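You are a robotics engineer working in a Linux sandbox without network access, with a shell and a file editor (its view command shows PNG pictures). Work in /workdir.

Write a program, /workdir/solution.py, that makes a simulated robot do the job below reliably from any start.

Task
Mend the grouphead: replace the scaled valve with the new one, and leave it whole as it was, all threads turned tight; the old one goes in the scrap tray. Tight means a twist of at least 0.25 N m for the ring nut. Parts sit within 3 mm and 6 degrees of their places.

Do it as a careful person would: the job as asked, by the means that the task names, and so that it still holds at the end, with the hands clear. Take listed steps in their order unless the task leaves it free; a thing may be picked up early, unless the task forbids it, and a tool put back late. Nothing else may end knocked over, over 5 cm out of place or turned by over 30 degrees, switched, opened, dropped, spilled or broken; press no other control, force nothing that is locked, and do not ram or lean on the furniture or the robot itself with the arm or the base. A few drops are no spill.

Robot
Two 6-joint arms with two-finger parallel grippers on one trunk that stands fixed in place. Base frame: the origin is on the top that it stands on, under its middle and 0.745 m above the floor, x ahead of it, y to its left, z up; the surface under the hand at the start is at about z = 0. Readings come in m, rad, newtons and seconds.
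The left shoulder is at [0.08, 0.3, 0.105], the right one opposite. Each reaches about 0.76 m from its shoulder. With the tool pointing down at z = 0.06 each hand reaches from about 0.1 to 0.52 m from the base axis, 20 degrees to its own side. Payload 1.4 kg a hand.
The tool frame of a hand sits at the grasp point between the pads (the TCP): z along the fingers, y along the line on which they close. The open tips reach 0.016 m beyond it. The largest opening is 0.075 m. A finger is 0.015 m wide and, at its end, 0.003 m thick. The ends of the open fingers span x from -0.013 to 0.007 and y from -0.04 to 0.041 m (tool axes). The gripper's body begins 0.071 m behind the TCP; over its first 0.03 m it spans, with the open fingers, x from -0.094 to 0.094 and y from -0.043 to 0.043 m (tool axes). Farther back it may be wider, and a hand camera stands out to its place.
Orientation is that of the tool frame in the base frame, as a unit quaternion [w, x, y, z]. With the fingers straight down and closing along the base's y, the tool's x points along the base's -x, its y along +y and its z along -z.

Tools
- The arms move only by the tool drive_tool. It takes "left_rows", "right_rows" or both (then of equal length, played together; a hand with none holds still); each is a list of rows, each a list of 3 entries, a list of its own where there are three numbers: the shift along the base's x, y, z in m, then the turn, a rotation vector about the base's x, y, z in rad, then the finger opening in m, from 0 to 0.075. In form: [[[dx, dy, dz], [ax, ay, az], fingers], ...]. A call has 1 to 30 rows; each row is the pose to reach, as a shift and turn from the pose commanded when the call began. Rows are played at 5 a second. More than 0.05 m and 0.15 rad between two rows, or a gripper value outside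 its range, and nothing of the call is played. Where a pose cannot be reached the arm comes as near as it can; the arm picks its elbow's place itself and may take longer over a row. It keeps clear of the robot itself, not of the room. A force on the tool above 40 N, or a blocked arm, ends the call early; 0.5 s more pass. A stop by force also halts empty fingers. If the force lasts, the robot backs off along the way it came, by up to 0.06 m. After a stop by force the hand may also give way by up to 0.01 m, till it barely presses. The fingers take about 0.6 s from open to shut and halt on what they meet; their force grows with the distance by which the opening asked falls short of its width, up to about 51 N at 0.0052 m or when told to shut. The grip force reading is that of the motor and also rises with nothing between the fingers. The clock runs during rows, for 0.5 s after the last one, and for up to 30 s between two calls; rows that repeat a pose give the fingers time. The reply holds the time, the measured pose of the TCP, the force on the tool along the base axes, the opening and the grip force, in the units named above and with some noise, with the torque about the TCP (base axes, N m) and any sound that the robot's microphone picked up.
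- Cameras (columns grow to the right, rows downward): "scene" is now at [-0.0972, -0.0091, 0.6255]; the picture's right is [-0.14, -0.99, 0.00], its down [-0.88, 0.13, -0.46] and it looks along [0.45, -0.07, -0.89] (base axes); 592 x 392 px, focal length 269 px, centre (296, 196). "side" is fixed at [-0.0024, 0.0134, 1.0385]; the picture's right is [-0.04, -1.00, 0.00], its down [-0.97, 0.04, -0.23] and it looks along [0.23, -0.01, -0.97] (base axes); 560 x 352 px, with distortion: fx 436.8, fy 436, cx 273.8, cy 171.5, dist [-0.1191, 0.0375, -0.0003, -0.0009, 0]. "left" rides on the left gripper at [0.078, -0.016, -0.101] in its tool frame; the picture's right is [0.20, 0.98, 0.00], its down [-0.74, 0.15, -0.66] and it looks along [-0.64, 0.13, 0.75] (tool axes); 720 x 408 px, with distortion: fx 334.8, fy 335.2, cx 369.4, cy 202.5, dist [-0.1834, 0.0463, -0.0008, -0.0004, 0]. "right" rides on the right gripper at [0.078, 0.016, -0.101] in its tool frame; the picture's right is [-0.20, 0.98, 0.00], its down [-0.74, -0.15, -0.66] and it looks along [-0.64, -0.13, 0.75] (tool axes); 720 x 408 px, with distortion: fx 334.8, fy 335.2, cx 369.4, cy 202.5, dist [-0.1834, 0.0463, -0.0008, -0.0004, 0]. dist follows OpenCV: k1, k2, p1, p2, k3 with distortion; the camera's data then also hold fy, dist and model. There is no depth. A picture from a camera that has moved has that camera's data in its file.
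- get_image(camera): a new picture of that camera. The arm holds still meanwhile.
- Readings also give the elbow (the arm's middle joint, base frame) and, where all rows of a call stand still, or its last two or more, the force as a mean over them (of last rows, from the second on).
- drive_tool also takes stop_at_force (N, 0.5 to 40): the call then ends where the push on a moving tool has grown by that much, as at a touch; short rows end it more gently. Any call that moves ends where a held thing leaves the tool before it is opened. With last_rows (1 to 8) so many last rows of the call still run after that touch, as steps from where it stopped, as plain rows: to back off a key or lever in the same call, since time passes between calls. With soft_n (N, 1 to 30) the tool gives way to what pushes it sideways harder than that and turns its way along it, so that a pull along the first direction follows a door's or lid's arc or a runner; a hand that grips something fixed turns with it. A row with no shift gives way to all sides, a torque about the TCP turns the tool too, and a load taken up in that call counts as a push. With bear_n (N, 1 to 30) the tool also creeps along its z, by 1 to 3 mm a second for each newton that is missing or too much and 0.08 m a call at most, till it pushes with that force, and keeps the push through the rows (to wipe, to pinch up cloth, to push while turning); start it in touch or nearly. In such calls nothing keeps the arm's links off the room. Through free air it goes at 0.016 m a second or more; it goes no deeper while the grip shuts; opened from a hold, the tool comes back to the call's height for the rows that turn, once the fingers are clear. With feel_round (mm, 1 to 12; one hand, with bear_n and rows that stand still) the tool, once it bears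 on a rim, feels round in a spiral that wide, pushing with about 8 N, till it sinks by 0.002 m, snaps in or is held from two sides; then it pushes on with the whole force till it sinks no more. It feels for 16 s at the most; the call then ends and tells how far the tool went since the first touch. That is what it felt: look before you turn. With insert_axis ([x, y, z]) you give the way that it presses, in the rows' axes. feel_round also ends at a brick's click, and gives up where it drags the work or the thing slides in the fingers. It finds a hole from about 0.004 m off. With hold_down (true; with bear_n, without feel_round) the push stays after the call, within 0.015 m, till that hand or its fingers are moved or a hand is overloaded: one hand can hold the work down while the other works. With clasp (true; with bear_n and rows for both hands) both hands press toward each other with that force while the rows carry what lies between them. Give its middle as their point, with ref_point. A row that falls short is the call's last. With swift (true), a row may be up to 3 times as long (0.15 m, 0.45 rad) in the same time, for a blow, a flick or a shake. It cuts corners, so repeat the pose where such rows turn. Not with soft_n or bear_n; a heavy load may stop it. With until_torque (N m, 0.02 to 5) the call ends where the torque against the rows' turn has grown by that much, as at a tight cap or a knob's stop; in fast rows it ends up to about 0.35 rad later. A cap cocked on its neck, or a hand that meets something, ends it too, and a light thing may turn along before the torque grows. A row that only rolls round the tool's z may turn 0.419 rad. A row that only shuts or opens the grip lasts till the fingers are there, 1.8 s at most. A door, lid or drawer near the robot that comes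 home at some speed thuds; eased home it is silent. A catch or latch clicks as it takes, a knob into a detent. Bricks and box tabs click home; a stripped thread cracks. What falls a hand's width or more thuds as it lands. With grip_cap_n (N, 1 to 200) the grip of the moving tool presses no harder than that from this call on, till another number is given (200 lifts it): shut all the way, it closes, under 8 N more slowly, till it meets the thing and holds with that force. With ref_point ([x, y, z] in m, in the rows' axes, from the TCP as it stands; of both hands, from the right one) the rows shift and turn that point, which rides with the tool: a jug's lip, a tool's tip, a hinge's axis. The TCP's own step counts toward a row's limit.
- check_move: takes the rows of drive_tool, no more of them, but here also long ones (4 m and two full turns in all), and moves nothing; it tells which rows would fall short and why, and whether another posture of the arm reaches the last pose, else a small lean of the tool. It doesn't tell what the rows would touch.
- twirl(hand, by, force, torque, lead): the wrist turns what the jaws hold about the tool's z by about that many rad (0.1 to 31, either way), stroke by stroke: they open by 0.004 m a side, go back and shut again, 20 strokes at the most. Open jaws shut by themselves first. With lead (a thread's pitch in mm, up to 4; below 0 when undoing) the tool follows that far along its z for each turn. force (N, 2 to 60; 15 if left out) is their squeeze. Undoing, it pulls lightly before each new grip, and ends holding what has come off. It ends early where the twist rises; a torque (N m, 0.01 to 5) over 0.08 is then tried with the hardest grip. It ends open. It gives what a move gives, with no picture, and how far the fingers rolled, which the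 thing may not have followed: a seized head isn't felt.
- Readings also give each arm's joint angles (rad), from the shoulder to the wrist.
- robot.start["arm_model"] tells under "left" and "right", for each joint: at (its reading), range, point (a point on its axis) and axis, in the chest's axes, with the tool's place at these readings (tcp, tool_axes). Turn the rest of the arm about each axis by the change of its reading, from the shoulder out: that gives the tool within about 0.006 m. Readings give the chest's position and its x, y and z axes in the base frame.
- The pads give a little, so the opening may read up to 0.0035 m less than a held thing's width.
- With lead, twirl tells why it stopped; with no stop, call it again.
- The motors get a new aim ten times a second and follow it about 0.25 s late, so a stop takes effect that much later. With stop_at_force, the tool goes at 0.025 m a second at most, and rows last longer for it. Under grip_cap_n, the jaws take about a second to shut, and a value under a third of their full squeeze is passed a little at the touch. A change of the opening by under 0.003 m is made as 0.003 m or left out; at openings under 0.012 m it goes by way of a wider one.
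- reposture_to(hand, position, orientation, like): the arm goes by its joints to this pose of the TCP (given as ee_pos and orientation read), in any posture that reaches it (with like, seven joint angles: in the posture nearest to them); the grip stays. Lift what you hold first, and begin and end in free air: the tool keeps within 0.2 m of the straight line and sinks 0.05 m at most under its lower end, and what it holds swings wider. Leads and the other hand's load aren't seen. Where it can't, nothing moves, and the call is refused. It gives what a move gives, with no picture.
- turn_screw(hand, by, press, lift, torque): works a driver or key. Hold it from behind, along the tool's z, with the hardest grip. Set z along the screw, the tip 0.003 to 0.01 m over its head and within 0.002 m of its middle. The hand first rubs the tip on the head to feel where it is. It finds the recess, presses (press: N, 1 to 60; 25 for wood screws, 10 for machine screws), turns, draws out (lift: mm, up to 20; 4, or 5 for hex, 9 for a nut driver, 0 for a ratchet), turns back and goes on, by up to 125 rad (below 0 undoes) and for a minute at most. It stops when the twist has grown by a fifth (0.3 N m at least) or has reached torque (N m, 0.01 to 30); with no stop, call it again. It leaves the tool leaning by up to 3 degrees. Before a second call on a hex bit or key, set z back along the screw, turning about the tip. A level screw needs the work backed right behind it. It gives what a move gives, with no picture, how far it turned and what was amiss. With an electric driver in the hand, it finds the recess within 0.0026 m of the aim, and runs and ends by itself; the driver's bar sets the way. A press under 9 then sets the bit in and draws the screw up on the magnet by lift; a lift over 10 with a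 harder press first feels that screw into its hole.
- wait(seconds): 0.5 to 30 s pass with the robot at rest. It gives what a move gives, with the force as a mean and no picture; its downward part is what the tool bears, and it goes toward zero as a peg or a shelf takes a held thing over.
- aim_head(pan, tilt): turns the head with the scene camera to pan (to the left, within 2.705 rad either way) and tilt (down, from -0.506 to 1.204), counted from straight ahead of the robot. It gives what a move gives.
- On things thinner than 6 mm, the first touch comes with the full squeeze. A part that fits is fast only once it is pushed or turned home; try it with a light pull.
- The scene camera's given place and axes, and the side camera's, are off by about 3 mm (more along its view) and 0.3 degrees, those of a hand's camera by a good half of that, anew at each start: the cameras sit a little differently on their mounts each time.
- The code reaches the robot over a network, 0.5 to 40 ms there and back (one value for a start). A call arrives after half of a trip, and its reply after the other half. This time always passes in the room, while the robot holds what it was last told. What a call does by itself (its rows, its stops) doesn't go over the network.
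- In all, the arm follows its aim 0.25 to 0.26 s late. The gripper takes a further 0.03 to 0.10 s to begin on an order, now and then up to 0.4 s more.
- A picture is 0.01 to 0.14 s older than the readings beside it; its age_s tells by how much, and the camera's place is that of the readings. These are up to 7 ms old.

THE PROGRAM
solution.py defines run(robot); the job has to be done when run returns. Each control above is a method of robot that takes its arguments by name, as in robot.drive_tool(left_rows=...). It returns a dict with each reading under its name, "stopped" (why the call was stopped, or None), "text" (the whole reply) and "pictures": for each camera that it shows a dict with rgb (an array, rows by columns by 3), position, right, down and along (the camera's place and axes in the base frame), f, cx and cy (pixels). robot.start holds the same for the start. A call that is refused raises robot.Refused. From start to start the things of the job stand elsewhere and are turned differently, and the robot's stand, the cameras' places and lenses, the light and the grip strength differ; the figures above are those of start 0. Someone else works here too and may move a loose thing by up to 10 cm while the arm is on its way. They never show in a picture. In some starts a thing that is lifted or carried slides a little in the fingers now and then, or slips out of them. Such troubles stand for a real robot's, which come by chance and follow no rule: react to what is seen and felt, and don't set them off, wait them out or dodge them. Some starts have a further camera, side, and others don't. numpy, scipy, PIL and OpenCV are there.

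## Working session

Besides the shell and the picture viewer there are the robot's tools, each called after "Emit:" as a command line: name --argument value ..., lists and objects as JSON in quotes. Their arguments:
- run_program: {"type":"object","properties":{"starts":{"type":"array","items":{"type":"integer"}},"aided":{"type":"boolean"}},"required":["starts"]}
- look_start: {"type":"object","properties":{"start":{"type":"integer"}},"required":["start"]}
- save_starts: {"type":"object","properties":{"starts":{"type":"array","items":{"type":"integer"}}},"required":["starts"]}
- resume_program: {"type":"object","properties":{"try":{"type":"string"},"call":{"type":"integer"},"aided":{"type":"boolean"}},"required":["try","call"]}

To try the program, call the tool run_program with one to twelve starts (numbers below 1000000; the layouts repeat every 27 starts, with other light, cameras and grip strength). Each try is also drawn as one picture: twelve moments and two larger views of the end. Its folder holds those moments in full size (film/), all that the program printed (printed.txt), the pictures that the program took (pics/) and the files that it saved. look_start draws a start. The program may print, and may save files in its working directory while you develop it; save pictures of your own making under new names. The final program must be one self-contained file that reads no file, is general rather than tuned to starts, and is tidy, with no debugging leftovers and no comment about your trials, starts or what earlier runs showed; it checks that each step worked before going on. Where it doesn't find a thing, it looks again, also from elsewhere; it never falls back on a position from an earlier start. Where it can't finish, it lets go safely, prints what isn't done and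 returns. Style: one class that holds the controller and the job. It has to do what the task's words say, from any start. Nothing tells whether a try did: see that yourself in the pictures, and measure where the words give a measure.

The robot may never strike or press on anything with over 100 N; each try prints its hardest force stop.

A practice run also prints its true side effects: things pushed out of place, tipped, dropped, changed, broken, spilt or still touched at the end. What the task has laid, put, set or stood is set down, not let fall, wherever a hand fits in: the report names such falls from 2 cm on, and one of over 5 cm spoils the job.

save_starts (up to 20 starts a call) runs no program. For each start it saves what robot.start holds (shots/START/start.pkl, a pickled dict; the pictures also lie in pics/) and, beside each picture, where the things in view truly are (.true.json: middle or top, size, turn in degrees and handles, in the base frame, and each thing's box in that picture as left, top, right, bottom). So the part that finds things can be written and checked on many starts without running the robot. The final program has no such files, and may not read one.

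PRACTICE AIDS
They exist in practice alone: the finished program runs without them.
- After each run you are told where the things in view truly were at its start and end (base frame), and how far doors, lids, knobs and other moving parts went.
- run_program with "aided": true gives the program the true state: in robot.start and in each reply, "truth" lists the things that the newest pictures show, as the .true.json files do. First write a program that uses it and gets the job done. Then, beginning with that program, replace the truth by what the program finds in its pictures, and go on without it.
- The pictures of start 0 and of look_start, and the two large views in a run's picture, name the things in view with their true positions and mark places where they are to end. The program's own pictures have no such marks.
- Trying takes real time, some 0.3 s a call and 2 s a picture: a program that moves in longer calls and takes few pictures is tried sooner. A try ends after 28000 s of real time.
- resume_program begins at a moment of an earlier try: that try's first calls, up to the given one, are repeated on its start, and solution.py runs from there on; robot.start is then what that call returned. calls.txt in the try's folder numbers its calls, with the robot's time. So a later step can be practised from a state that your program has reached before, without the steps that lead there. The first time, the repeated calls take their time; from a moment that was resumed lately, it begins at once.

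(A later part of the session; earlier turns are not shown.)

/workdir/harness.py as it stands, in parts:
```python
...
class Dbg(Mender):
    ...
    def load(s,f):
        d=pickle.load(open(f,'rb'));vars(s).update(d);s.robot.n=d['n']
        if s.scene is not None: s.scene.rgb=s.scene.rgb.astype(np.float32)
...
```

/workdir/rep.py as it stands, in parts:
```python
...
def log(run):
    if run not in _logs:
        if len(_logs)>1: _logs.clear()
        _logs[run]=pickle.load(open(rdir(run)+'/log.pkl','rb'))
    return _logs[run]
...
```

```bash
cd /workdir; cat src/g_handle.py src/h_job.py
```

```text
    # ---- handling the parts

    def station(self, part, frames=None, cost=0.0):
        """Poses at which a part may be taken or left, by default its seat, with the way up from them."""
        seat = frames is None
        frames = np.reshape(self.seat(part) if seat else frames, (-1, 4, 4))
        lift = 0.04
        if length((frames[0] - self.grouphead())[:2, 3]) < 0.025:
            tops = [other.seat + other.height for other in self.parts if other.fitted and other is not part]
            lift = max(max(tops + [MOUTH_TOP]) + 0.008 - frames[0, 2, 3], 0.02)
        return Record(frames=frames, cost=cost + np.zeros(len(frames)), lift=lift, seat=seat)

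    def free_spots(self, part):
        """Places on the board where a part can stand well clear of everything."""
        grid = np.array(list(product(np.arange(-0.095, 0.07, 0.04), np.arange(-0.2, 0.21, 0.04), [BOARD_TOP])))
        spots = carry(self.board, grid)
        gap = distance(self.fixtures() + self.loose_things(but=part), spots + 0.01 * Z)
        free = (gap > 0.035) & [self.ground(spot) == BOARD_TOP for spot in spots]
        return self.station(part, pose(spots[free]), 2 * np.exp(-(gap[free] - 0.04) / 0.015))

    def tray_spots(self, part):
        """Poses in which a part lies in the middle of the tray, or nearly lies."""
        if self.tray is None:
            self.tray = self.seek('scrap tray', self.find_tray, self.snap('scene'))
        middle = carry(self.tray, TRAY_FLOOR * Z[None])[0]
        ways = np.array(list(product(np.arange(12) * np.pi / 6, (0.8, 1.05, 1.3))))
        return self.station(part, [self.resting(part, middle, *way) for way in ways], 2 * (1.3 - ways[:, 1]))

    def rate_station(self, arm, part, station, grips, openings, taking):
        """The cost of each grip at each pose of a station, with the fingers open and shut, and the tool's poses."""
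        tools = station.frames[:, None] @ grips
        series = rise(np.array([0, station.lift])) @ tools[:, :, None]
        solids = self.obstacles(but=part)
        cost = station.cost[:, None] + 0.5 * np.arccos(np.clip(-tools[..., 2, 2], -1, 1)) ** 2
        cost += (30 if taking else 1) * tools[..., 2, 1] ** 2
        for opening, poses in zip(openings, (series, series[:, :, :1])):
            worth = cost < station.cost[:, None] + 5
            cost[worth] += self.rate(arm, poses[worth], min(opening, OPEN), solids) / 2
            cost[~worth] = np.inf
        return cost, tools

    def grips(self, part, source, goal):
        """Ways to grip a part, each all round its axis, with the least that they can cost, cheapest first."""
        options = []
        tilts = [np.arccos(np.clip(station.frames[:, 2, 2], -1, 1)) for station in (source, goal)]
        backs = (0.0,) if (np.sin(tilts[0]) < 0.3).all() else (0.0, 0.003, 0.006, 0.009, 0.012)
        for (end, (height, width)), lean in product(enumerate(part.holds), np.arange(0, 1.9, 0.09)):
            pitches = np.array([np.abs(abs(end * np.pi - lean) - tilt).min() for tilt in tilts])
            for back, (margin, cramped) in product(backs, ((0.036, 0.0), (0.014, 1.5))):
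                frames = rise(height) @ turn(X, end * np.pi) @ rise(-back) @ ROUND @ turn(Y, -lean) @ DOWNWARD @ rise(-back)
                extra = 60 * back + 0.3 * lean ** 2 + cramped
                if pitches.max() < 1.65:
                    options.append(Record(frames=frames, width=width, gape=min(OPEN, width + margin), extra=extra,
                                          least=extra + 0.5 * pitches @ pitches))
        return sorted(options, key=lambda option: option.least)

    def plan(self, part, source, goal):
        """The best arm and grip to take a part from one station to another, and the cost from each pose."""
        best = Record(cost=np.inf)
        costs = np.full(len(source.frames), np.inf)
        for grip, arm in product(self.grips(part, source, goal), self.arms):
            if grip.least > best.cost:
                break
            taking, tools = self.rate_station(arm, part, source, grip.frames, (grip.gape, grip.width), True)
            if taking.min() < np.inf:
                leaving, _ = self.rate_station(arm, part, goal, grip.frames, (grip.width + RELEASE, grip.width), False)
                costs = np.minimum(costs, taking.min(1) + leaving.min() + grip.extra)
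                if costs.min() < best.cost:
                    index = np.unravel_index(taking.argmin(), taking.shape)
                    best = Record(cost=costs.min(), arm=arm, tool=tools[index], in_hand=inverse(grip.frames[index[1]]),
                                  width=grip.width, gape=grip.gape)
        best.costs = costs
        return best

    def stopover(self, part, goal, tilt):
        """Free places where a part can be stood or laid, so as to be gripped anew for the goal."""
        spots = self.free_spots(part)
        points = spots.frames[np.argsort(spots.cost)[:12:2], :3, 3]
        stops = self.station(part, [self.resting(part, point, heading, tilt)
                                    for point in points for heading in np.arange(8 if tilt else 1) * np.pi / 4])
        stops.cost = self.plan(part, stops, goal).costs
        return stops

    def tool_at(self, near, in_hand, frame):
        """The tool pose, turned least from a near one, that has a held part's foot and axis at a pose."""
        rotation = aligned(near[:3, :3] @ in_hand[:3, 2], frame[:3, 2]) @ near[:3, :3]
        return pose(frame[:3, 3] - rotation @ in_hand[:3, 3], rotation)

    def lower(self, arm, tool):
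        """Go down to a pose and a little beyond, or until something bears. Returns the height left."""
        height = self.miss(arm, tool)[2]
        for _ in range(20):
            aim, before = max(height - 0.006, -0.004), height
            self.nudge(arm, rise(aim) @ tool, free=False)
            height = self.miss(arm, tool)[2]
            if before - height < 0.0012 or height < -0.002 or (aim == -0.004 and height < 0.001):
                break
        return height

    def feel_round(self, arm):
        """Circle with a light downward push, so that a part that rests on a rim drops in."""
        angles = np.linspace(0, 6 * np.pi, 31)
        radii = 0.0035 * np.sin(angles / 6)
        shifts = np.stack([radii * np.cos(angles), radii * np.sin(angles), np.full(len(angles), -0.004)], 1)
        self.follow(arm, self.joints_for(arm, pose(shifts) @ self.tool(arm)), free=False)

    def let_go(self, arm, opening, lift):
        """Open the fingers and rise clear."""
        tool, arm.held = self.tool(arm), None
        self.squeeze(arm, min(opening, OPEN))
        self.glide(arm, rise(lift) @ tool)

    def take(self, part, source, plan):
        """Pick a part up."""
        arm = plan.arm
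        self.rest(self.other(arm))
        arm.opening = plan.gape
        self.travel(arm, rise(source.lift) @ plan.tool)
        view = self.look(arm)
        if part.fitted:
            self.insist(view)
        else:
            self.confirm(part, view)
        frame = self.seat(part) if part.fitted else part.frame
        tool = self.tool_at(plan.tool, plan.in_hand, frame)
        self.settle(arm, rise(min(0.025, source.lift)) @ tool, 0.002)
        self.settle(arm, tool)
        if abs(self.squeeze(arm, 0.0, grip_cap_n=part.squeeze) - plan.width) > 0.004:
            part.missed_at.append(middle_of(part, frame))
            self.lose(part, frame)
            self.let_go(arm, plan.gape, source.lift)
            raise RuntimeError(f'the fingers missed the {part.name}')
        tool = self.tool(arm)
        in_hand = inverse(tool) @ frame
        arm.in_hand = pose(in_hand[:3, 3] * [1, 0, 1], aligned(Z, unit(in_hand[:3, 2] * [1, 0, 1])))
        arm.held, arm.width = part, plan.width
        part.fitted, part.frame, part.missed_at = False, None, []
        self.glide(arm, rise(source.lift) @ tool, free=False)

    def leave(self, arm, goal):
        """Set the held part down at a station, and let go once it stands there."""
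        part = arm.held
        cost, tools = self.rate_station(arm, part, goal, ROUND @ inverse(arm.in_hand), (arm.width + RELEASE, arm.width), False)
        if cost.min() == np.inf:
            raise RuntimeError(f'the {part.name} cannot be set down there as it is held')
        index = np.unravel_index(cost.argmin(), cost.shape)
        self.travel(arm, rise(goal.lift) @ tools[index])
        view = self.look(arm)
        self.measure_held(arm, view)
        if goal.seat:
            self.insist(view)
        frame = self.seat(part) if goal.seat else goal.frames[index[0]]
        if self.in_tray(part, frame) and not self.tray_stays(view):
            raise RuntimeError('the scrap tray has been moved')
        tool = self.tool_at(tools[index], arm.in_hand, frame)
        self.settle(arm, rise(goal.lift - 0.003 if goal.seat else 0.008) @ tool, 0.0008 if goal.seat else 0.002)
        height = self.lower(arm, tool)
        for _ in range(3):
            if goal.seat and height > 0.003:
                self.feel_round(arm)
                height = self.lower(arm, pose(self.miss(arm, tool) * [1, 1, 0]) @ tool)
        if height > (0.003 if goal.seat else 0.006):
            self.glide(arm, rise(goal.lift) @ tool, free=False)
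            raise RuntimeError(f'the {part.name} does not go down')
        part.frame, part.fitted = pose(self.miss(arm, tool) * [1, 1, 0]) @ frame, goal.seat
        self.let_go(arm, arm.width + RELEASE, goal.lift)

    def in_tray(self, part, frame):
        if self.tray is None or frame is None:
            return False
        return (np.abs(carry(inverse(self.tray), middle_of(part, frame)[None])[0]) < np.subtract(TRAY[1], 0.008 * (X + Y))).all()

    def holder(self, part):
        return next((arm for arm in self.arms if arm.held is part), None)

    def transfer(self, part, goal):
        """Bring a part to a station, or to a stopover where no single grip leads there."""
        if self.holder(part) is None:
            source = self.station(part, None if part.fitted else part.frame)
            plan = self.plan(part, source, goal)
            final = goal
            for tilt in (0.0, part.lying):
                if plan.cost == np.inf:
                    goal = self.stopover(part, final, tilt)
                    plan = self.plan(part, source, goal)
            if plan.cost == np.inf:
                raise RuntimeError(f'no arm can move the {part.name}')
            self.take(part, source, plan)
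        self.leave(self.holder(part), goal)

    def bring(self, part, goal, arrived):
        """Handle a part until it has arrived, searching for it whenever it is lost."""
        for _ in range(4):
            if self.holder(part) is None and part.frame is None and not part.fitted:
                self.find(part)
            if self.holder(part) is None and arrived():
                return
            self.transfer(part, goal(part))
        raise RuntimeError(f'the {part.name} does not stay where it is put')
    # ---- the ring nut

    def plan_strokes(self):
        """The arm and the tool poses round the nut, relative to its seat, that give the longest strokes."""
        options, headings = [], np.arange(-np.pi, np.pi, 0.1)
        for arm, lean in product(self.arms, np.arange(0, 0.45, 0.07)):
            away = self.seat(self.nut)[:3, 3] - arm.chain.offsets[0]
            grips = turn(Z, np.arctan2(away[1], away[0]) + headings) @ rise(self.nut.holds[0][0]) @ turn(Y, -lean) @ DOWNWARD
            tools = pose(self.grouphead()[:3, 3]) @ rise(self.nut.seat + np.array([0, 0.012])) @ grips[:, None]
            cost = self.rate(arm, tools, OPEN, self.obstacles(but=self.nut))
            fine = (cost < np.inf) & (np.abs(self.joints_for(arm, tools)[:, 0, 5]) < 1.75)
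            for run in np.split(np.arange(len(fine)), np.flatnonzero(~fine)):
                run = run[fine[run]]
                if len(run) > 8:
                    options.append((len(run) * 0.1 - 6 * lean, arm, grips[run]))
        if not options:
            raise RuntimeError('no arm can turn the ring nut')
        return max(options, key=lambda option: option[0])[1:]

    def on_nut(self, grips):
        return pose(self.seat(self.nut)[:3, 3]) @ grips

    def over_nut(self, arm, grips):
        """A tool pose clear above the nut, at the middle of the stroke, leaning as little as the reach allows."""
        tools = rise(0.045) @ self.on_nut(grips[len(grips) // 2]) @ turn(Y, -np.arange(0, 0.8, 0.05))
        return tools[np.argmax(joint_room(arm.chain, self.joints_for(arm, tools)) > 0.04)]

    def swing(self, arm, grips, index):
        """Swing the open fingers round the nut to one of the grips."""
        now = length(turn_between(grips, self.tool(arm))).argmin()
        way = np.linspace(now, index, abs(index - now) + 1).round().astype(int)
        self.follow(arm, self.joints_for(arm, self.on_nut(grips[way])))

    def reach_nut(self, arm, grips):
        self.rest(self.other(arm))
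        arm.opening = OPEN
        self.travel(arm, self.over_nut(arm, grips))
        self.insist(self.look(arm))
        self.glide(arm, self.on_nut(grips[len(grips) // 2]))

    def leave_nut(self, arm, grips):
        self.swing(arm, grips, len(grips) // 2)
        self.glide(arm, self.over_nut(arm, grips))

    def regrip_nut(self, arm, grips, squeeze):
        """Shut the fingers on the nut at the first of the grips."""
        self.swing(arm, grips, 0)
        self.look(arm)
        self.settle(arm, self.on_nut(grips[0]))
        self.squeeze(arm, 0.0, grip_cap_n=squeeze)
        self.check_nut(arm)

    def check_nut(self, arm):
        if abs(self.reading[arm.name + '_opening'] - self.nut.holds[0][1]) > 0.004:
            raise RuntimeError('the ring nut is not between the fingers')

    def stroke(self, arm, angle, sink=0.0, **options):
        """Turn the held nut along its thread. False if the robot ended the stroke early."""
        first, axis = self.tool(arm), pose(self.seat(self.nut)[:3, 3])
        angles = np.linspace(0, angle, int(abs(angle) / 0.1) + 2)[1:]
        tools = rise(angles * PITCH / (2 * np.pi) - sink) @ axis @ turn(Z, angles) @ inverse(axis) @ first
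        whole = self.follow(arm, self.joints_for(arm, tools), free=False, **options)
        turned = (turn_between(first, self.tool(arm))[2] - angle / 2 + np.pi) % (2 * np.pi) - np.pi + angle / 2
        self.nut.loosened = np.clip(self.nut.loosened + turned * PITCH / (2 * np.pi), 0, THREAD)
        self.cov[HEAD, HEAD] += np.diag([0.001, 0.001, 0.02]) ** 2
        self.check_nut(arm)
        return whole

    def rises(self, arm):
        """Try the held nut with a light pull."""
        tool = self.tool(arm)
        self.glide(arm, rise(0.006) @ tool, free=False)
        risen = self.miss(arm, tool)[2]
        self.glide(arm, tool, free=False)
        return risen > 0.0035

    def unscrew(self):
        """Undo the nut until a light pull lifts it."""
        arm, grips = self.plan_strokes()
        self.reach_nut(arm, grips)
        for _ in range(25):
            self.regrip_nut(arm, grips, self.nut.squeeze)
            self.stroke(arm, 0.1 * (len(grips) - 1))
            free = self.nut.loosened > 0.9 * THREAD and self.rises(arm)
            self.squeeze(arm, OPEN)
            if free:
                return self.leave_nut(arm, grips)
        raise RuntimeError('the ring nut does not come off')

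    def tighten(self, arm, grips):
        """Turn the nut on in small steps with the hardest grip. True once it bears the twist."""
        self.regrip_nut(arm, grips[max(0, len(grips) // 2 - 5):], 200)
        first, axis, twists = self.tool(arm), pose(self.seat(self.nut)[:3, 3]), [0.0]
        for angle in np.arange(0.03, 0.8, 0.03):
            self.follow(arm, self.joints_for(arm, axis @ turn(Z, -angle) @ inverse(axis) @ first[None]), free=False)
            twists.append(self.reading[arm.name + '_ft_torque'][2])
            if min(twists[-2:]) > TIGHT:
                break
        self.check_nut(arm)
        self.follow(arm, [arm.joints], free=False)
        self.squeeze(arm, OPEN)
        return min(twists[-2:]) > TIGHT

    def screw_down(self):
        """Run the nut down its thread and tighten it."""
        arm, grips = self.plan_strokes()
        grips = grips[::-1]
        self.reach_nut(arm, grips)
        for _ in range(25):
            self.regrip_nut(arm, grips, self.nut.squeeze)
            whole = self.stroke(arm, -0.1 * (len(grips) - 1), 0.0015, until_torque=0.3)
            self.squeeze(arm, OPEN)
            if not whole:
                self.renew_aim(arm)
                if self.tighten(arm, grips):
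                    return self.leave_nut(arm, grips)
        raise RuntimeError('the ring nut does not get tight')

    # ---- the job

    def survey(self):
        """Find the things from above, and learn each arm's errors from a few looks at the grouphead."""
        view = read_view(self.robot.start['pictures']['scene'])
        self.board = self.seek('grouphead', self.find_board, view)
        self.leaflet = self.find_leaflet(view)
        self.tray = self.find_tray(view)
        for arm in self.arms:
            list(self.views_of(carry(self.board, 0.11 * Z[None])[0], (0.3, 0.25), [arm]))
        self.new_valve.last_seen = carry(self.board, np.array([(*SOCKETS[0], 0)]))[0]
        self.scene = self.overview()
        self.find(self.new_valve)

    def insist(self, view):
        if not view.tracked:
            raise RuntimeError('the grouphead is not where it was')

    def take_off(self, part):
        """Take a part off the grouphead and stand it on the board."""
        def off():
            return not part.fitted and length((middle_of(part, part.frame) - self.grouphead()[:3, 3])[:2]) > 0.03
        self.bring(part, self.free_spots, off)

    def scrap(self, part):
        """Lay a part in the tray, and see that it lies there."""
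        def lies_there():
            if self.in_tray(part, part.frame):
                result, views = self.near(part, middle_of(part, part.frame))
                part.frame = result.frame
                if result.merit < 0.6 * max(views, 1):
                    self.lose(part, part.frame)
                    raise RuntimeError(f'the {part.name} is not seen in the tray')
            return self.in_tray(part, part.frame)
        self.bring(part, self.tray_spots, lies_there)

    def put_in(self, part):
        """Put a part on its seat."""
        self.bring(part, self.station, lambda: part.fitted)

    def back_off(self):
        """After a mishap, open the fingers that hold nothing and rise clear."""
        for arm in self.arms:
            if arm.held is None and arm.opening == 0:
                self.squeeze(arm, OPEN if self.reading[arm.name + '_opening'] > 0.03 else 0.04)
            if not arm.resting and self.clearance(arm, arm.joints, self.obstacles()) < 0.015:
                ways = rise(np.array([0.04, 0.03, 0.02, 0.01, 0.0])) @ self.tool(arm)
                self.glide(arm, ways[np.argmax(joint_room(arm.chain, self.joints_for(arm, ways)) > 0)], free=False)

    def persist(self, step, *parts):
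        """Do a step, taking it up again after each mishap. False if it keeps failing."""
        for attempt in range(10):
            try:
                if attempt:
                    self.back_off()
                step(*parts)
                return True
            except (RuntimeError, self.robot.Refused) as mishap:
                print('Mishap:', mishap)
        return False

    def withdraw(self):
        """Set down whatever is still held, and put both arms aside."""
        for arm in self.arms:
            if arm.held is not None:
                self.leave(arm, self.free_spots(arm.held))
        for arm in self.arms:
            self.rest(arm)

    def mend(self):
        steps = [('find the things', self.survey), ('undo the ring nut', self.unscrew)]
        steps += [(f'take off the {part.name}', self.take_off, part) for part in (self.nut, self.cover, self.spring)]
        steps += [('lay the scaled valve in the scrap tray', self.scrap, self.old_valve)]
        steps += [(f'fit the {part.name}', self.put_in, part) for part in (self.new_valve, self.spring, self.cover, self.nut)]
        steps += [('tighten the ring nut', self.screw_down)]
        while steps and self.persist(*steps[0][1:]):
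            steps.pop(0)
        self.back_off()
        self.persist(self.withdraw)
        print('Not done: ' + '; '.join(step[0] for step in steps) if steps else 'The grouphead is mended.')


def run(robot):
    Mender(robot).mend()
```

```bash
cd /workdir; cat harness.py show.sh rep.py ed.py build.py lib.py solution.py
```

```text
from lib import *
import time,copy,traceback,os
class Tap:
    """logs all calls"""
    def __init__(s,robot):
        s.r=robot;s.start=robot.start;s.Refused=robot.Refused;s.log=[('start',{},robot.start)];s.truth={};s.note(robot.start);s.n=0;s.hook=None
    def note(s,r):
        for t in r.get('truth',[]) or []:
            if 'centre' in t: s.truth[t['name']]=t
    def __getattr__(s,name):
        def f(**k):
            if s.hook: s.hook(name,k)
            r=getattr(s.r,name)(**k);s.log.append((name,k,r));s.note(r);s.n+=1
            x=[l for l in r['text'].split('\n') if l and not l.startswith(('left_','right_','chest','head','clock','taken','left joints','right joints'))]
            if x: print('   !!',s.n,name,x)
            return r
        return f
def mm(v): return np.round(np.asarray(v)*1000,1)
def tilt(f): return int(round(np.degrees(np.arccos(np.clip(f[2,2],-1,1)))))
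_fit_edges=fit_edges;LAST=[None]
import lib
def _spy(*a,**k):
    LAST[0]=_fit_edges(*a,**k);return LAST[0]
lib.fit_edges=_spy
class Dbg(Mender):
    def snap(s,camera):
        v=super().snap(camera)
        if camera=='scene': s.keep('look%03d'%s.robot.n,arm='scene')
        return v
    def look(s,arm):
        before=s.tool(arm);v=super().look(arm);after=s.tool(arm);f=LAST[0]
        print(f'  look {s.robot.n} {arm.name} ok={v.tracked} found',f.found,f.share.round(2),'jump',mm(after[:3,3]-before[:3,3]),np.degrees(turn_between(before,after)).round(1),'head',mm(s.mean[HEAD]))
        s.keep('look%03d'%s.robot.n,arm=arm.name);return v
    def keep(s,name,**k):
        d={a:b for a,b in vars(s).items() if a!='robot'};d['n']=s.robot.n;d.update(k);d['reading']={a:b for a,b in s.reading.items() if a!='pictures'}
        if d['scene'] is not None: d['scene']=Record(rgb=d['scene'].rgb.astype(np.uint8)) if name.startswith('step') else None
        pickle.dump(d,open(name+'.pkl','wb'))
    def load(s,f):
        d=pickle.load(open(f,'rb'));vars(s).update(d);s.robot.n=d['n']
        if s.scene is not None: s.scene.rgb=s.scene.rgb.astype(np.float32)
    def plan(s,part,source,goal):
        t=time.time();p=super().plan(part,source,goal)
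        if p.cost<np.inf: print(f' plan {part.name}: {p.arm.name} cost {p.cost:.2f} lean {180-tilt(p.in_hand)} pitch {180-tilt(p.tool)} gape {p.gape:.3f} inhand',mm(p.in_hand[:3,3]),f'{time.time()-t:.1f}s')
        else: print(' plan',part.name,'none',f'{time.time()-t:.1f}s')
        return p
    def settle(s,arm,tool,*a):
        n=s.robot.n;super().settle(arm,tool,*a);print(f'  settle {s.robot.n} n={s.robot.n-n} miss',mm(s.miss(arm,tool)))
    def lower(s,arm,tool,*a,**k):
        n=s.robot.n;r=super().lower(arm,tool,*a,**k);print(f' lower {s.robot.n} {arm.held.name} n={s.robot.n-n} miss',mm(s.miss(arm,tool)),'F',s.reading[arm.name+'_ft_force']);return r
    def stroke(s,arm,angle,*a,**k):
        z=s.tool(arm)[2,3];r=super().stroke(arm,angle,*a,**k);R=s.reading
        print(f'  stroke {s.robot.n} {angle:.2f} whole {r} loos {s.nut.loosened*1000:.2f} dz {(s.tool(arm)[2,3]-z)*1000:.1f} F',R[arm.name+'_ft_force'],'T',R[arm.name+'_ft_torque']);return r
    def rises(s,arm):
        r=super().rises(arm);print('  rises',r);return r
    def tighten(s,arm,grips):
        n=s.robot.n;r=super().tighten(arm,grips);print(' tighten',r,'loos',mm(s.nut.loosened),[x[2][arm.name+'_ft_torque'][2] for x in s.robot.log[n-s.robot.n:] if x[0]=='drive_tool'][-16:]);return r
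    def versus(s,part,frame):
        t=s.robot.truth.get(part.name);b=s.robot.truth.get('white parts board')
        if not t or not b: return f'tilt {tilt(frame)}'
        b=b['centre'];w=carry(s.board,(np.array(t['centre'])-[b[0]+0.015,b[1],0])[None])[0]
        return f"err {mm(middle_of(part,frame)-w)} tilt {tilt(frame)}/{t['tilt']}"
    def near(s,part,point):
        t=time.time();r,n=super().near(part,point);print(f' near {s.robot.n} {part.name}',mm(point),f'views {n} merit {r.merit/max(n,1):.2f}',mm(middle_of(part,r.frame)),s.versus(part,r.frame),f'{time.time()-t:.0f}s');return r,n
    def on_stack(s,part):
        r,n=super().on_stack(part);print(f' on_stack {s.robot.n} {part.name} views {n} merit {r.merit/max(n,1):.2f}',mm((r.frame-s.seat(part))[:3,3]),s.versus(part,r.frame));return r,n
    def confirm(s,part,view):
        old=part.frame
        try: super().confirm(part,view)
        finally: print(f' confirm {s.robot.n} {part.name} {LAST[0].found[0]:.0f}/{LAST[0].count[0]:.0f} moved',mm(LAST[0].mean[:3]),'before',s.versus(part,old),'after',s.versus(part,part.frame) if part.frame is not None else '')
    def measure_held(s,arm,view):
        old=s.tool(arm)@arm.in_hand;r=super().measure_held(arm,view)
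        print(f' held {s.robot.n} {arm.held.name} seen {r.seen:.2f} foot',mm((r.frame-old)[:3,3]),'before',s.versus(arm.held,old),'after',s.versus(arm.held,r.frame));return r
    def persist(s,step,*parts):
        print('== step',s.robot.n,step.__name__,*[p.name for p in parts]);s.keep('step%03d'%s.robot.n);return super().persist(step,*parts)
    def back_off(s):
        s.keep('step%03d'%s.robot.n);super().back_off()
def guard(tap,f):
    import contextlib
    with open('dbg.txt','w',buffering=1) as out,contextlib.redirect_stdout(out):
        try: f()
        except Exception: print('CRASH',traceback.format_exc())
    pickle.dump(tap.log,open('log.pkl','wb'))
    L=[l[:110] for l in open('dbg.txt').read().split('\n') if l.startswith(('Mishap','CRASH','Not done','The group')) or 'leant' in l]
    print('\n'.join(L[:7]+L[7:][-1:]))


#!/bin/bash
f=$(ls -d /workdir/runs/$1_start$2)/dbg.txt; [ -f $f ] || f=${f%dbg.txt}printed.txt
grep -v '^  [a-z]' $f | grep -v '^$' | cut -c1-${3:-175}
from harness import *
_logs={}
def rdir(run): return glob.glob('/workdir/runs/%03d_start%s'%(run if isinstance(run,tuple) else (run,'*')))[0]
def log(run):
    if run not in _logs:
        if len(_logs)>1: _logs.clear()
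        _logs[run]=pickle.load(open(rdir(run)+'/log.pkl','rb'))
    return _logs[run]
def looks(run): return sorted(int(f[-7:-4]) for f in glob.glob(rdir(run)+'/look*.pkl'))
def state(run,n,cls=Mender):
    d=pickle.load(open(rdir(run)+f'/look{n:03d}.pkl','rb'));m=cls.__new__(cls);vars(m).update(d)
    for p,spec in zip(m.parts,(NUT,COVER,SPRING,OLD_VALVE,NEW_VALVE)): vars(p).update(spec,height=spec['sections'][0][0]+spec['sections'][-1][1])
    r=log(run)[n][2];v=read_view(r['pictures'][d['arm']]);arm=None
    if d['arm']!='scene':
        arm=m.arms[d['arm']=='right'];m.cover_hand(arm,v);v.frame=m.camera(arm,m.mean)
    m.truth={t['name']:t for x in log(run)[:n+1] for t in x[2].get('truth',[]) or [] if 'centre' in t}
    return m,arm,v
def world(m,p):
    b=m.truth['white parts board']['centre'];return carry(m.board,(np.array(p)-[b[0]+0.015,b[1],0])[None])[0]
def where(m,arm,part):
    return m.tool(arm)@arm.in_hand if arm.held is part else m.seat(part) if part.fitted else part.frame
def crop(v,c,sc,half):
    x0,y0=np.round(c).astype(int)-half
    im=np.pad(v.rgb,((300,300),(300,300),(0,0)))[y0+300:y0+300+2*half,x0+300:x0+300+2*half]
    return bgr(Record(rgb=im),sc),np.array([x0,y0])
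def zoom(v,frame,sections,sc=5,half=70,draw=True):
    im,o=crop(v,project(v,carry(frame,np.array([[0,0,sections[-1][1]/2]])))[0],sc,half)
    if draw:
        e=lathe_outline(sections,(inverse(frame)@v.frame)[:3,3],0.001);dots(im,project(v,carry(frame,e[:,:3]))-o,sc)
    return im
def cases():
    """(run, look, part index) for the close views of fallen parts"""
    import re
    for s in(2,5,7,21):
        run=(18,s);L=open(rdir(run)+'/printed.txt').read().split('\n');k=[i for i,l in enumerate(L) if 'truth ring nut' in l][-1];p=-1
        for l in L[k:]:
            if 'truth' in l: p+=1
            if 'look' in l: yield run,int(l.split()[1]),p
def sub(f,a,b):
    s=open(f).read();assert s.count(a)==1,(f,a[:60],s.count(a));open(f,'w').write(s.replace(a,b))
def method(f,name,new):
    """replace a whole method/function by name"""
    import re
    s=open(f).read();m=re.search(r'^( *)def '+name+r'\(',s,re.M);assert m,name;ind=m.group(1)
    e=re.search(r'\n {0,%d}\S'%len(ind),s[m.end():])
    end=len(s) if not e else m.end()+1+e.start()
    gap='\n\n' if not ind else '\n'
    open(f,'w').write(s[:m.start()]+(new.strip('\n')+'\n'+gap if new.strip() else '')+s[end:])
import glob
open('/workdir/built.py','w').write(''.join(open(f).read() for f in sorted(glob.glob('/workdir/src/*.py'))))
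import glob,pickle,json
_src=''.join(open(f).read() for f in sorted(glob.glob('/workdir/src/*.py')));import linecache;linecache.cache['built']=(len(_src),None,_src.splitlines(True),'built');exec(compile(_src,'built','exec'))
np.set_printoptions(precision=4,suppress=True,linewidth=200)
def start(n): return pickle.load(open(f'/workdir/shots/{n}/start.pkl','rb'))
def truth(n): return {t['name']:t for f in glob.glob(f'/workdir/shots/{n}/pics/*.true.json') for t in json.load(open(f))['things'] if 'centre' in t}
def bgr(view,sc=2,g=0.75): return cv2.resize((255*(view.rgb[...,::-1]/255.)**g).astype(np.uint8),None,fx=sc,fy=sc,interpolation=cv2.INTER_CUBIC)
def dots(im,px,sc=2,col=(0,255,0)):
    for p in px:
        x,y=np.round((p+.5)*sc-.5).astype(int)
        if 0<=y<im.shape[0]-1 and 0<=x<im.shape[1]-1: im[y:y+2,x:x+2]=col
    return im
def tile(ims,cols,out):
    H=max(i.shape[0] for i in ims);W=max(i.shape[1] for i in ims);M=np.zeros(((len(ims)+cols-1)//cols*H,cols*W,3),np.uint8)
    for k,i in enumerate(ims): M[k//cols*H:k//cols*H+i.shape[0],k%cols*W:k%cols*W+i.shape[1]]=i
    cv2.imwrite(out,M)
def label(im,t): cv2.putText(im,str(t),(4,15),0,0.5,(0,255,0),1);return im
import sys;sys.path.insert(0,'/workdir')
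from harness import *
def run(robot):
    tap=Tap(robot);guard(tap,Dbg(tap).mend)
```

```bash
cd /workdir; ./show.sh 019 0 | head -50; ls runs/019_start0 | head -60; grep -n "look 9\|look 10\|settle 9\|settle 10" runs/019_start0/dbg.txt | head -20
```

```text
== step 0 survey
 near 19 new valve [312. -78.  25.] views 2 merit 1.35 [305.3 -76.7  43.8] err [-0.9 -0.4  0.8] tilt 0/0 32s
== step 19 unscrew
== step 76 take_off ring nut
 plan ring nut: left cost 0.51 lean 5 pitch 5 gape 0.075 inhand [ 1.8 -0.  19.9] 0.5s
 held 91 ring nut seen 0.94 foot [-0.1  0.1  0.9] before err [-1.5  0.2  0.1] tilt 1/1 after err [-1.6  0.3  1. ] tilt 1/1
 lower 94 ring nut n=2 miss [-0.3  0.2  0.9] F [1.5, -1.0, 10.0]
== step 96 take_off valve cover
 plan valve cover: left cost 0.44 lean 10 pitch 10 gape 0.061 inhand [ 6.3  0.  34.4] 0.3s
Mishap: the fingers missed the valve cover
 on_stack 109 valve cover views 2 merit 1.30 [ 0.  -1.2  1.8] err [1.  0.7 1.8] tilt 0/0
 near 115 valve cover [292. 340.  25.] views 2 merit 0.76 [250.7 326.9  25.1] err [-53.4 200.3 -82.9] tilt 88/0 37s
 near 117 valve cover [308. 128.  25.] views 1 merit 1.08 [331.5 127.6  45.3] err [ 27.3   0.9 -62.7] tilt 6/0 48s
 plan valve cover none 0.7s
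 plan valve cover: left cost 0.18 lean 0 pitch 0 gape 0.061 inhand [-0.  0. 35.] 0.3s
 plan valve cover none 0.7s
 plan valve cover: left cost 2.14 lean 52 pitch 48 gape 0.061 inhand [22.7  0.  24. ] 2.3s
 plan valve cover none 0.6s
Mishap: no arm can move the valve cover
 plan valve cover none 0.7s
 plan valve cover: left cost 0.18 lean 0 pitch 0 gape 0.061 inhand [-0.  0. 35.] 0.2s
 plan valve cover none 0.6s
 plan valve cover: left cost 2.14 lean 52 pitch 48 gape 0.061 inhand [22.7  0.  24. ] 2.2s
 plan valve cover none 0.6s
Mishap: no arm can move the valve cover
 plan valve cover none 0.8s
 plan valve cover: left cost 0.18 lean 0 pitch 0 gape 0.061 inhand [-0.  0. 35.] 0.3s
 plan valve cover none 0.5s
 plan valve cover: left cost 2.14 lean 52 pitch 48 gape 0.061 inhand [22.7  0.  24. ] 2.1s
 plan valve cover none 0.8s
Mishap: no arm can move the valve cover
 plan valve cover none 0.7s
 plan valve cover: left cost 0.18 lean 0 pitch 0 gape 0.061 inhand [-0.  0. 35.] 0.3s
 plan valve cover none 0.7s
 plan valve cover: left cost 2.14 lean 52 pitch 48 gape 0.061 inhand [22.7  0.  24. ] 2.2s
 plan valve cover none 0.5s
Mishap: no arm can move the valve cover
 plan valve cover none 0.5s
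 plan valve cover: left cost 0.18 lean 0 pitch 0 gape 0.061 inhand [-0.  0. 35.] 0.3s
 plan valve cover none 0.6s
 plan valve cover: left cost 2.14 lean 52 pitch 48 gape 0.061 inhand [22.7  0.  24. ] 2.0s
 plan valve cover none 0.5s
Mishap: no arm can move the valve cover
 plan valve cover none 0.5s
 plan valve cover: left cost 0.18 lean 0 pitch 0 gape 0.061 inhand [-0.  0. 35.] 0.2s
 plan valve cover none 0.5s
 plan valve cover: left cost 2.14 lean 52 pitch 48 gape 0.061 inhand [22.7  0.  24. ] 1.9s
 plan valve cover none 0.5s
Mishap: no arm can move the valve cover
 plan valve cover none 0.6s
calls.txt
film
film.png
log.pkl
look005.pkl
look007.pkl
look010.pkl
look012.pkl
look014.pkl
look015.pkl
look017.pkl
look019.pkl
look024.pkl
look027.pkl
look035.pkl
look043.pkl
look052.pkl
look059.pkl
look068.pkl
look078.pkl
look091.pkl
look099.pkl
look107.pkl
look109.pkl
look111.pkl
look113.pkl
look115.pkl
look117.pkl
pics
printed.txt
solution.py
step000.pkl
step019.pkl
step076.pkl
step096.pkl
step105.pkl
step117.pklgrep: runs/019_start0/dbg.txt: No such file or directory
```

View /workdir/start0/pics/000_scene.png

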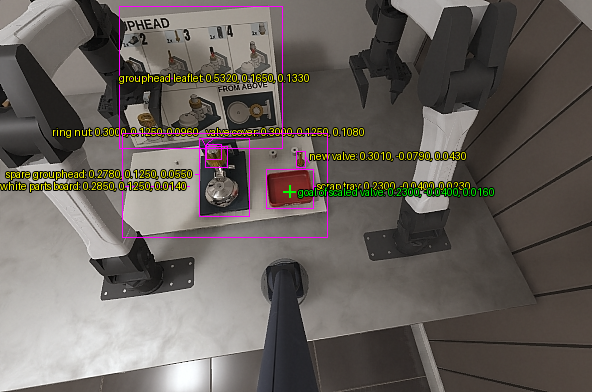

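```bash
cd /workdir; cat > t.py <<'E'
from rep import *
L=log((19,0))
for i in range(96,107):
    n,k,r=L[i];print(i,n,{a:b for a,b in k.items() if 'rows' not in a},len(k.get('left_rows',[])),k.get('left_rows',[[0,0,0]])[-1][2],r['clock'],r['left_opening'],r['left_gripper_force'],r['stopped'])
print(L[103][2]['text'][:300])
E
python t.py; sed -n '/step 96/,/on_stack/p' runs/019_start0/printed.txt
```

```text
96 drive_tool {} 6 0.065 221.7 0.0655 0.1 None
97 drive_tool {} 7 0.061399999999999996 224.4 0.0612 0.0 None
98 drive_tool {} 4 0.061399999999999996 225.7 0.0612 0.0 None
== step 96 take_off valve cover
 plan valve cover: left cost 0.44 lean 10 pitch 10 gape 0.061 inhand [ 6.3  0.  34.4] 0.3s
  look 99 left ok=True found [70. 75.] [1.   0.75] jump [ 0.2  0.3 -0.7] [ 0.2  0.1 -0.2] head [ 0.1  0.2 -2. ]
  settle 100 n=1 miss [-0.6  0.2 -0.9]
  settle 102 n=2 miss [ 0.2 -0.4 -0.7]
Mishap: the fingers missed the valve cover
  look 107 left ok=True found [76. 84.] [0.99 0.77] jump [-0.2 -0.4  0. ] [ 0.   0.1 -0.2] head [-0.2  0.2 -3.3]
  look 109 left ok=True found [80. 60.] [1.  0.7] jump [-0.2 -0.9  0.4] [ 0.2 -0.1 -0.1] head [ 0.1  0.8 -3.5]
 on_stack 109 valve cover views 2 merit 1.30 [ 0.  -1.2  1.8] err [1.  0.7 1.8] tilt 0/0Traceback (most recent call last):
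  File "/workdir/t.py", line 4, in <module>
    n,k,r=L[i];print(i,n,{a:b for a,b in k.items() if 'rows' not in a},len(k.get('left_rows',[])),k.get('left_rows',[[0,0,0]])[-1][2],r['clock'],r['left_opening'],r['left_gripper_force'],r['stopped'])
                                                                                                                                      ~^^^^^^^^^
KeyError: 'clock'
```

```bash
cd /workdir; cat > t.py <<'E'
from rep import *
L=log((19,0))
for i in range(100,107):
    n,k,r=L[i];print(i,n,{a:b for a,b in k.items() if 'rows' not in a},len(k.get('left_rows',[])),k.get('left_rows',[[0,0,0]])[-1][2],r.get('clock'),r.get('left_opening'),r.get('left_gripper_force'),r['stopped'])
print(L[103][2]['text'][:600])
import glob
for run in sorted(glob.glob('runs/*/log.pkl')):
    try: L=pickle.load(open(run,'rb'))
    except Exception: continue
    out=[]
    for i,(n,k,r) in enumerate(L):
        if 'grip_cap_n' in k:
            h='left' if 'left_rows' in k else 'right';out.append((k['grip_cap_n'],round(r[h+'_opening']*1000,1),round(r[h+'_gripper_force'])))
    print(run[5:15],out[:40])
E
python t.py | cut -c1-700
```

```text
100 drive_tool {} 3 0.061399999999999996 227.2 0.0612 0.0 None
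101 drive_tool {} 4 0.061399999999999996 228.6 0.0612 0.0 None
102 drive_tool {} 2 0.061399999999999996 229.5 0.0612 0.0 None
103 drive_tool {'grip_cap_n': 30} 2 0.0 231.4 0.0335 28.3 None
104 drive_tool {} 2 0.061399999999999996 232.6 0.0612 0.0 None
105 drive_tool {} 5 0.061399999999999996 234.1 0.0612 0.0 None
106 drive_tool {} 3 0.075 235.3 0.0749 0.1 None
clock: 231.4
left_ee_pos: [0.3018, 0.127, 0.1165]
left_orientation: [0.073, 0.324, 0.943, -0.032]
left_ft_force: [-0.6, -0.5, -1.0]
left_mean force: [-0.41, 0.06, 1.02]
left_ft_torque: [0.09, 0.01, -0.03]
left_opening: 0.0335
left_gripper_force: 28.3
left_joint angles: [0.618, 0.117, 0.0, 1.719, 1.148, 1.552, -0.044]
left_elbow: [0.1009, 0.2711, 0.3671]
right_ee_pos: [0.2787, -0.3446, 0.1487]
right_orientation: [0.015, 0.121, 0.992, 0.014]
right_ft_force: [1.0, -0.4, -0.2]
right_mean force: [0.31, -0.08, -0.04]
right_ft_torque: [-0.03, -0.01, -0.01]
right_opening: 0.0749
right_gripper_force: 0
003_start0 []
004_start0 []
005_start0 []
006_start0 []
007_start0 []
008_start0 []
009_start0 [(25, 25.4, 23)]
010_start0 [(10, 16.4, 13), (20, 7.8, 33)]
011_start0 [(40, 47.6, 41), (40, 47.2, 40), (40, 47.6, 41), (40, 47.2, 41), (40, 47.2, 41), (40, 47.6, 41), (40, 47.6, 40), (30, 25.4, 28), (15, 16.4, 13), (30, 7.8, 33), (30, 7.8, 31), (15, 16.4, 10), (30, 25.0, 28)]
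012_start0 []
013_start0 [(40, 47.2, 40), (40, 47.2, 39), (40, 47.6, 41), (40, 47.2, 41), (40, 47.6, 41), (40, 47.2, 41), (40, 47.2, 40), (30, 47.6, 30)]
014_start1 [(40, 47.6, 33), (40, 47.3, 37), (40, 47.3, 36), (40, 47.6, 32), (40, 47.0, 33), (40, 47.6, 32), (40, 47.3, 33), (30, 25.2, 27), (30, 25.2, 26), (40, 47.3, 33), (40, 47.6, 33), (40, 47.0, 32), (40, 47.6, 33), (40, 47.3, 37), (40, 47.3, 33), (40, 47.6, 37)]
015_start1 []
016_start1 []
017_start1 []
018_start2 [(40, 47.5, 33), (40, 47.3, 32), (40, 47.5, 32), (40, 47.3, 32), (40, 47.5, 32), (40, 47.5, 32), (40, 47.0, 32), (40, 47.5, 32), (40, 47.5, 32), (30, 25.5, 27), (15, 16.5, 14), (30, 7.7, 33)]
018_start2 [(40, 47.6, 33), (40, 47.0, 34), (40, 47.6, 33), (40, 47.2, 33), (40, 47.6, 34), (40, 47.6, 34), (40, 46.8, 33), (40, 47.6, 33), (30, 25.2, 28), (15, 16.2, 15), (30, 7.6, 43)]
018_start5 [(40, 47.2, 37), (40, 47.5, 37), (40, 47.5, 33), (40, 47.2, 37), (40, 47.5, 36), (40, 47.2, 37), (40, 47.5, 33), (40, 46.8, 34), (30, 25.2, 27), (15, 16.6, 9), (30, 7.9, 31)]
018_start7 [(40, 47.4, 35), (40, 47.4, 34), (40, 47.0, 34), (40, 47.0, 38), (40, 47.4, 38), (40, 47.4, 38), (40, 47.4, 34), (40, 47.4, 34), (30, 25.3, 28), (15, 16.3, 14), (30, 7.7, 44)]
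019_start0 [(40, 47.2, 41), (40, 47.2, 40), (40, 47.6, 41), (40, 47.2, 40), (40, 47.6, 41), (40, 47.6, 41), (40, 47.6, 39), (30, 33.5, 28)]
019_start1 [(40, 47.6, 37), (40, 47.3, 33), (40, 47.6, 33), (40, 47.6, 33), (40, 47.0, 33), (40, 47.6, 34), (40, 47.6, 33), (30, 25.2, 26), (15, 16.5, 10), (30, 7.8, 40), (30, 7.8, 43), (15, 16.2, 12), (30, 25.2, 26), (40, 47.3, 36), (40, 47.6, 36), (40, 47.3, 33), (40, 47.3, 37), (40, 47.6, 37), (40, 47.0, 33), (40, 47.6, 37), (200, 47.0, 55)]
```

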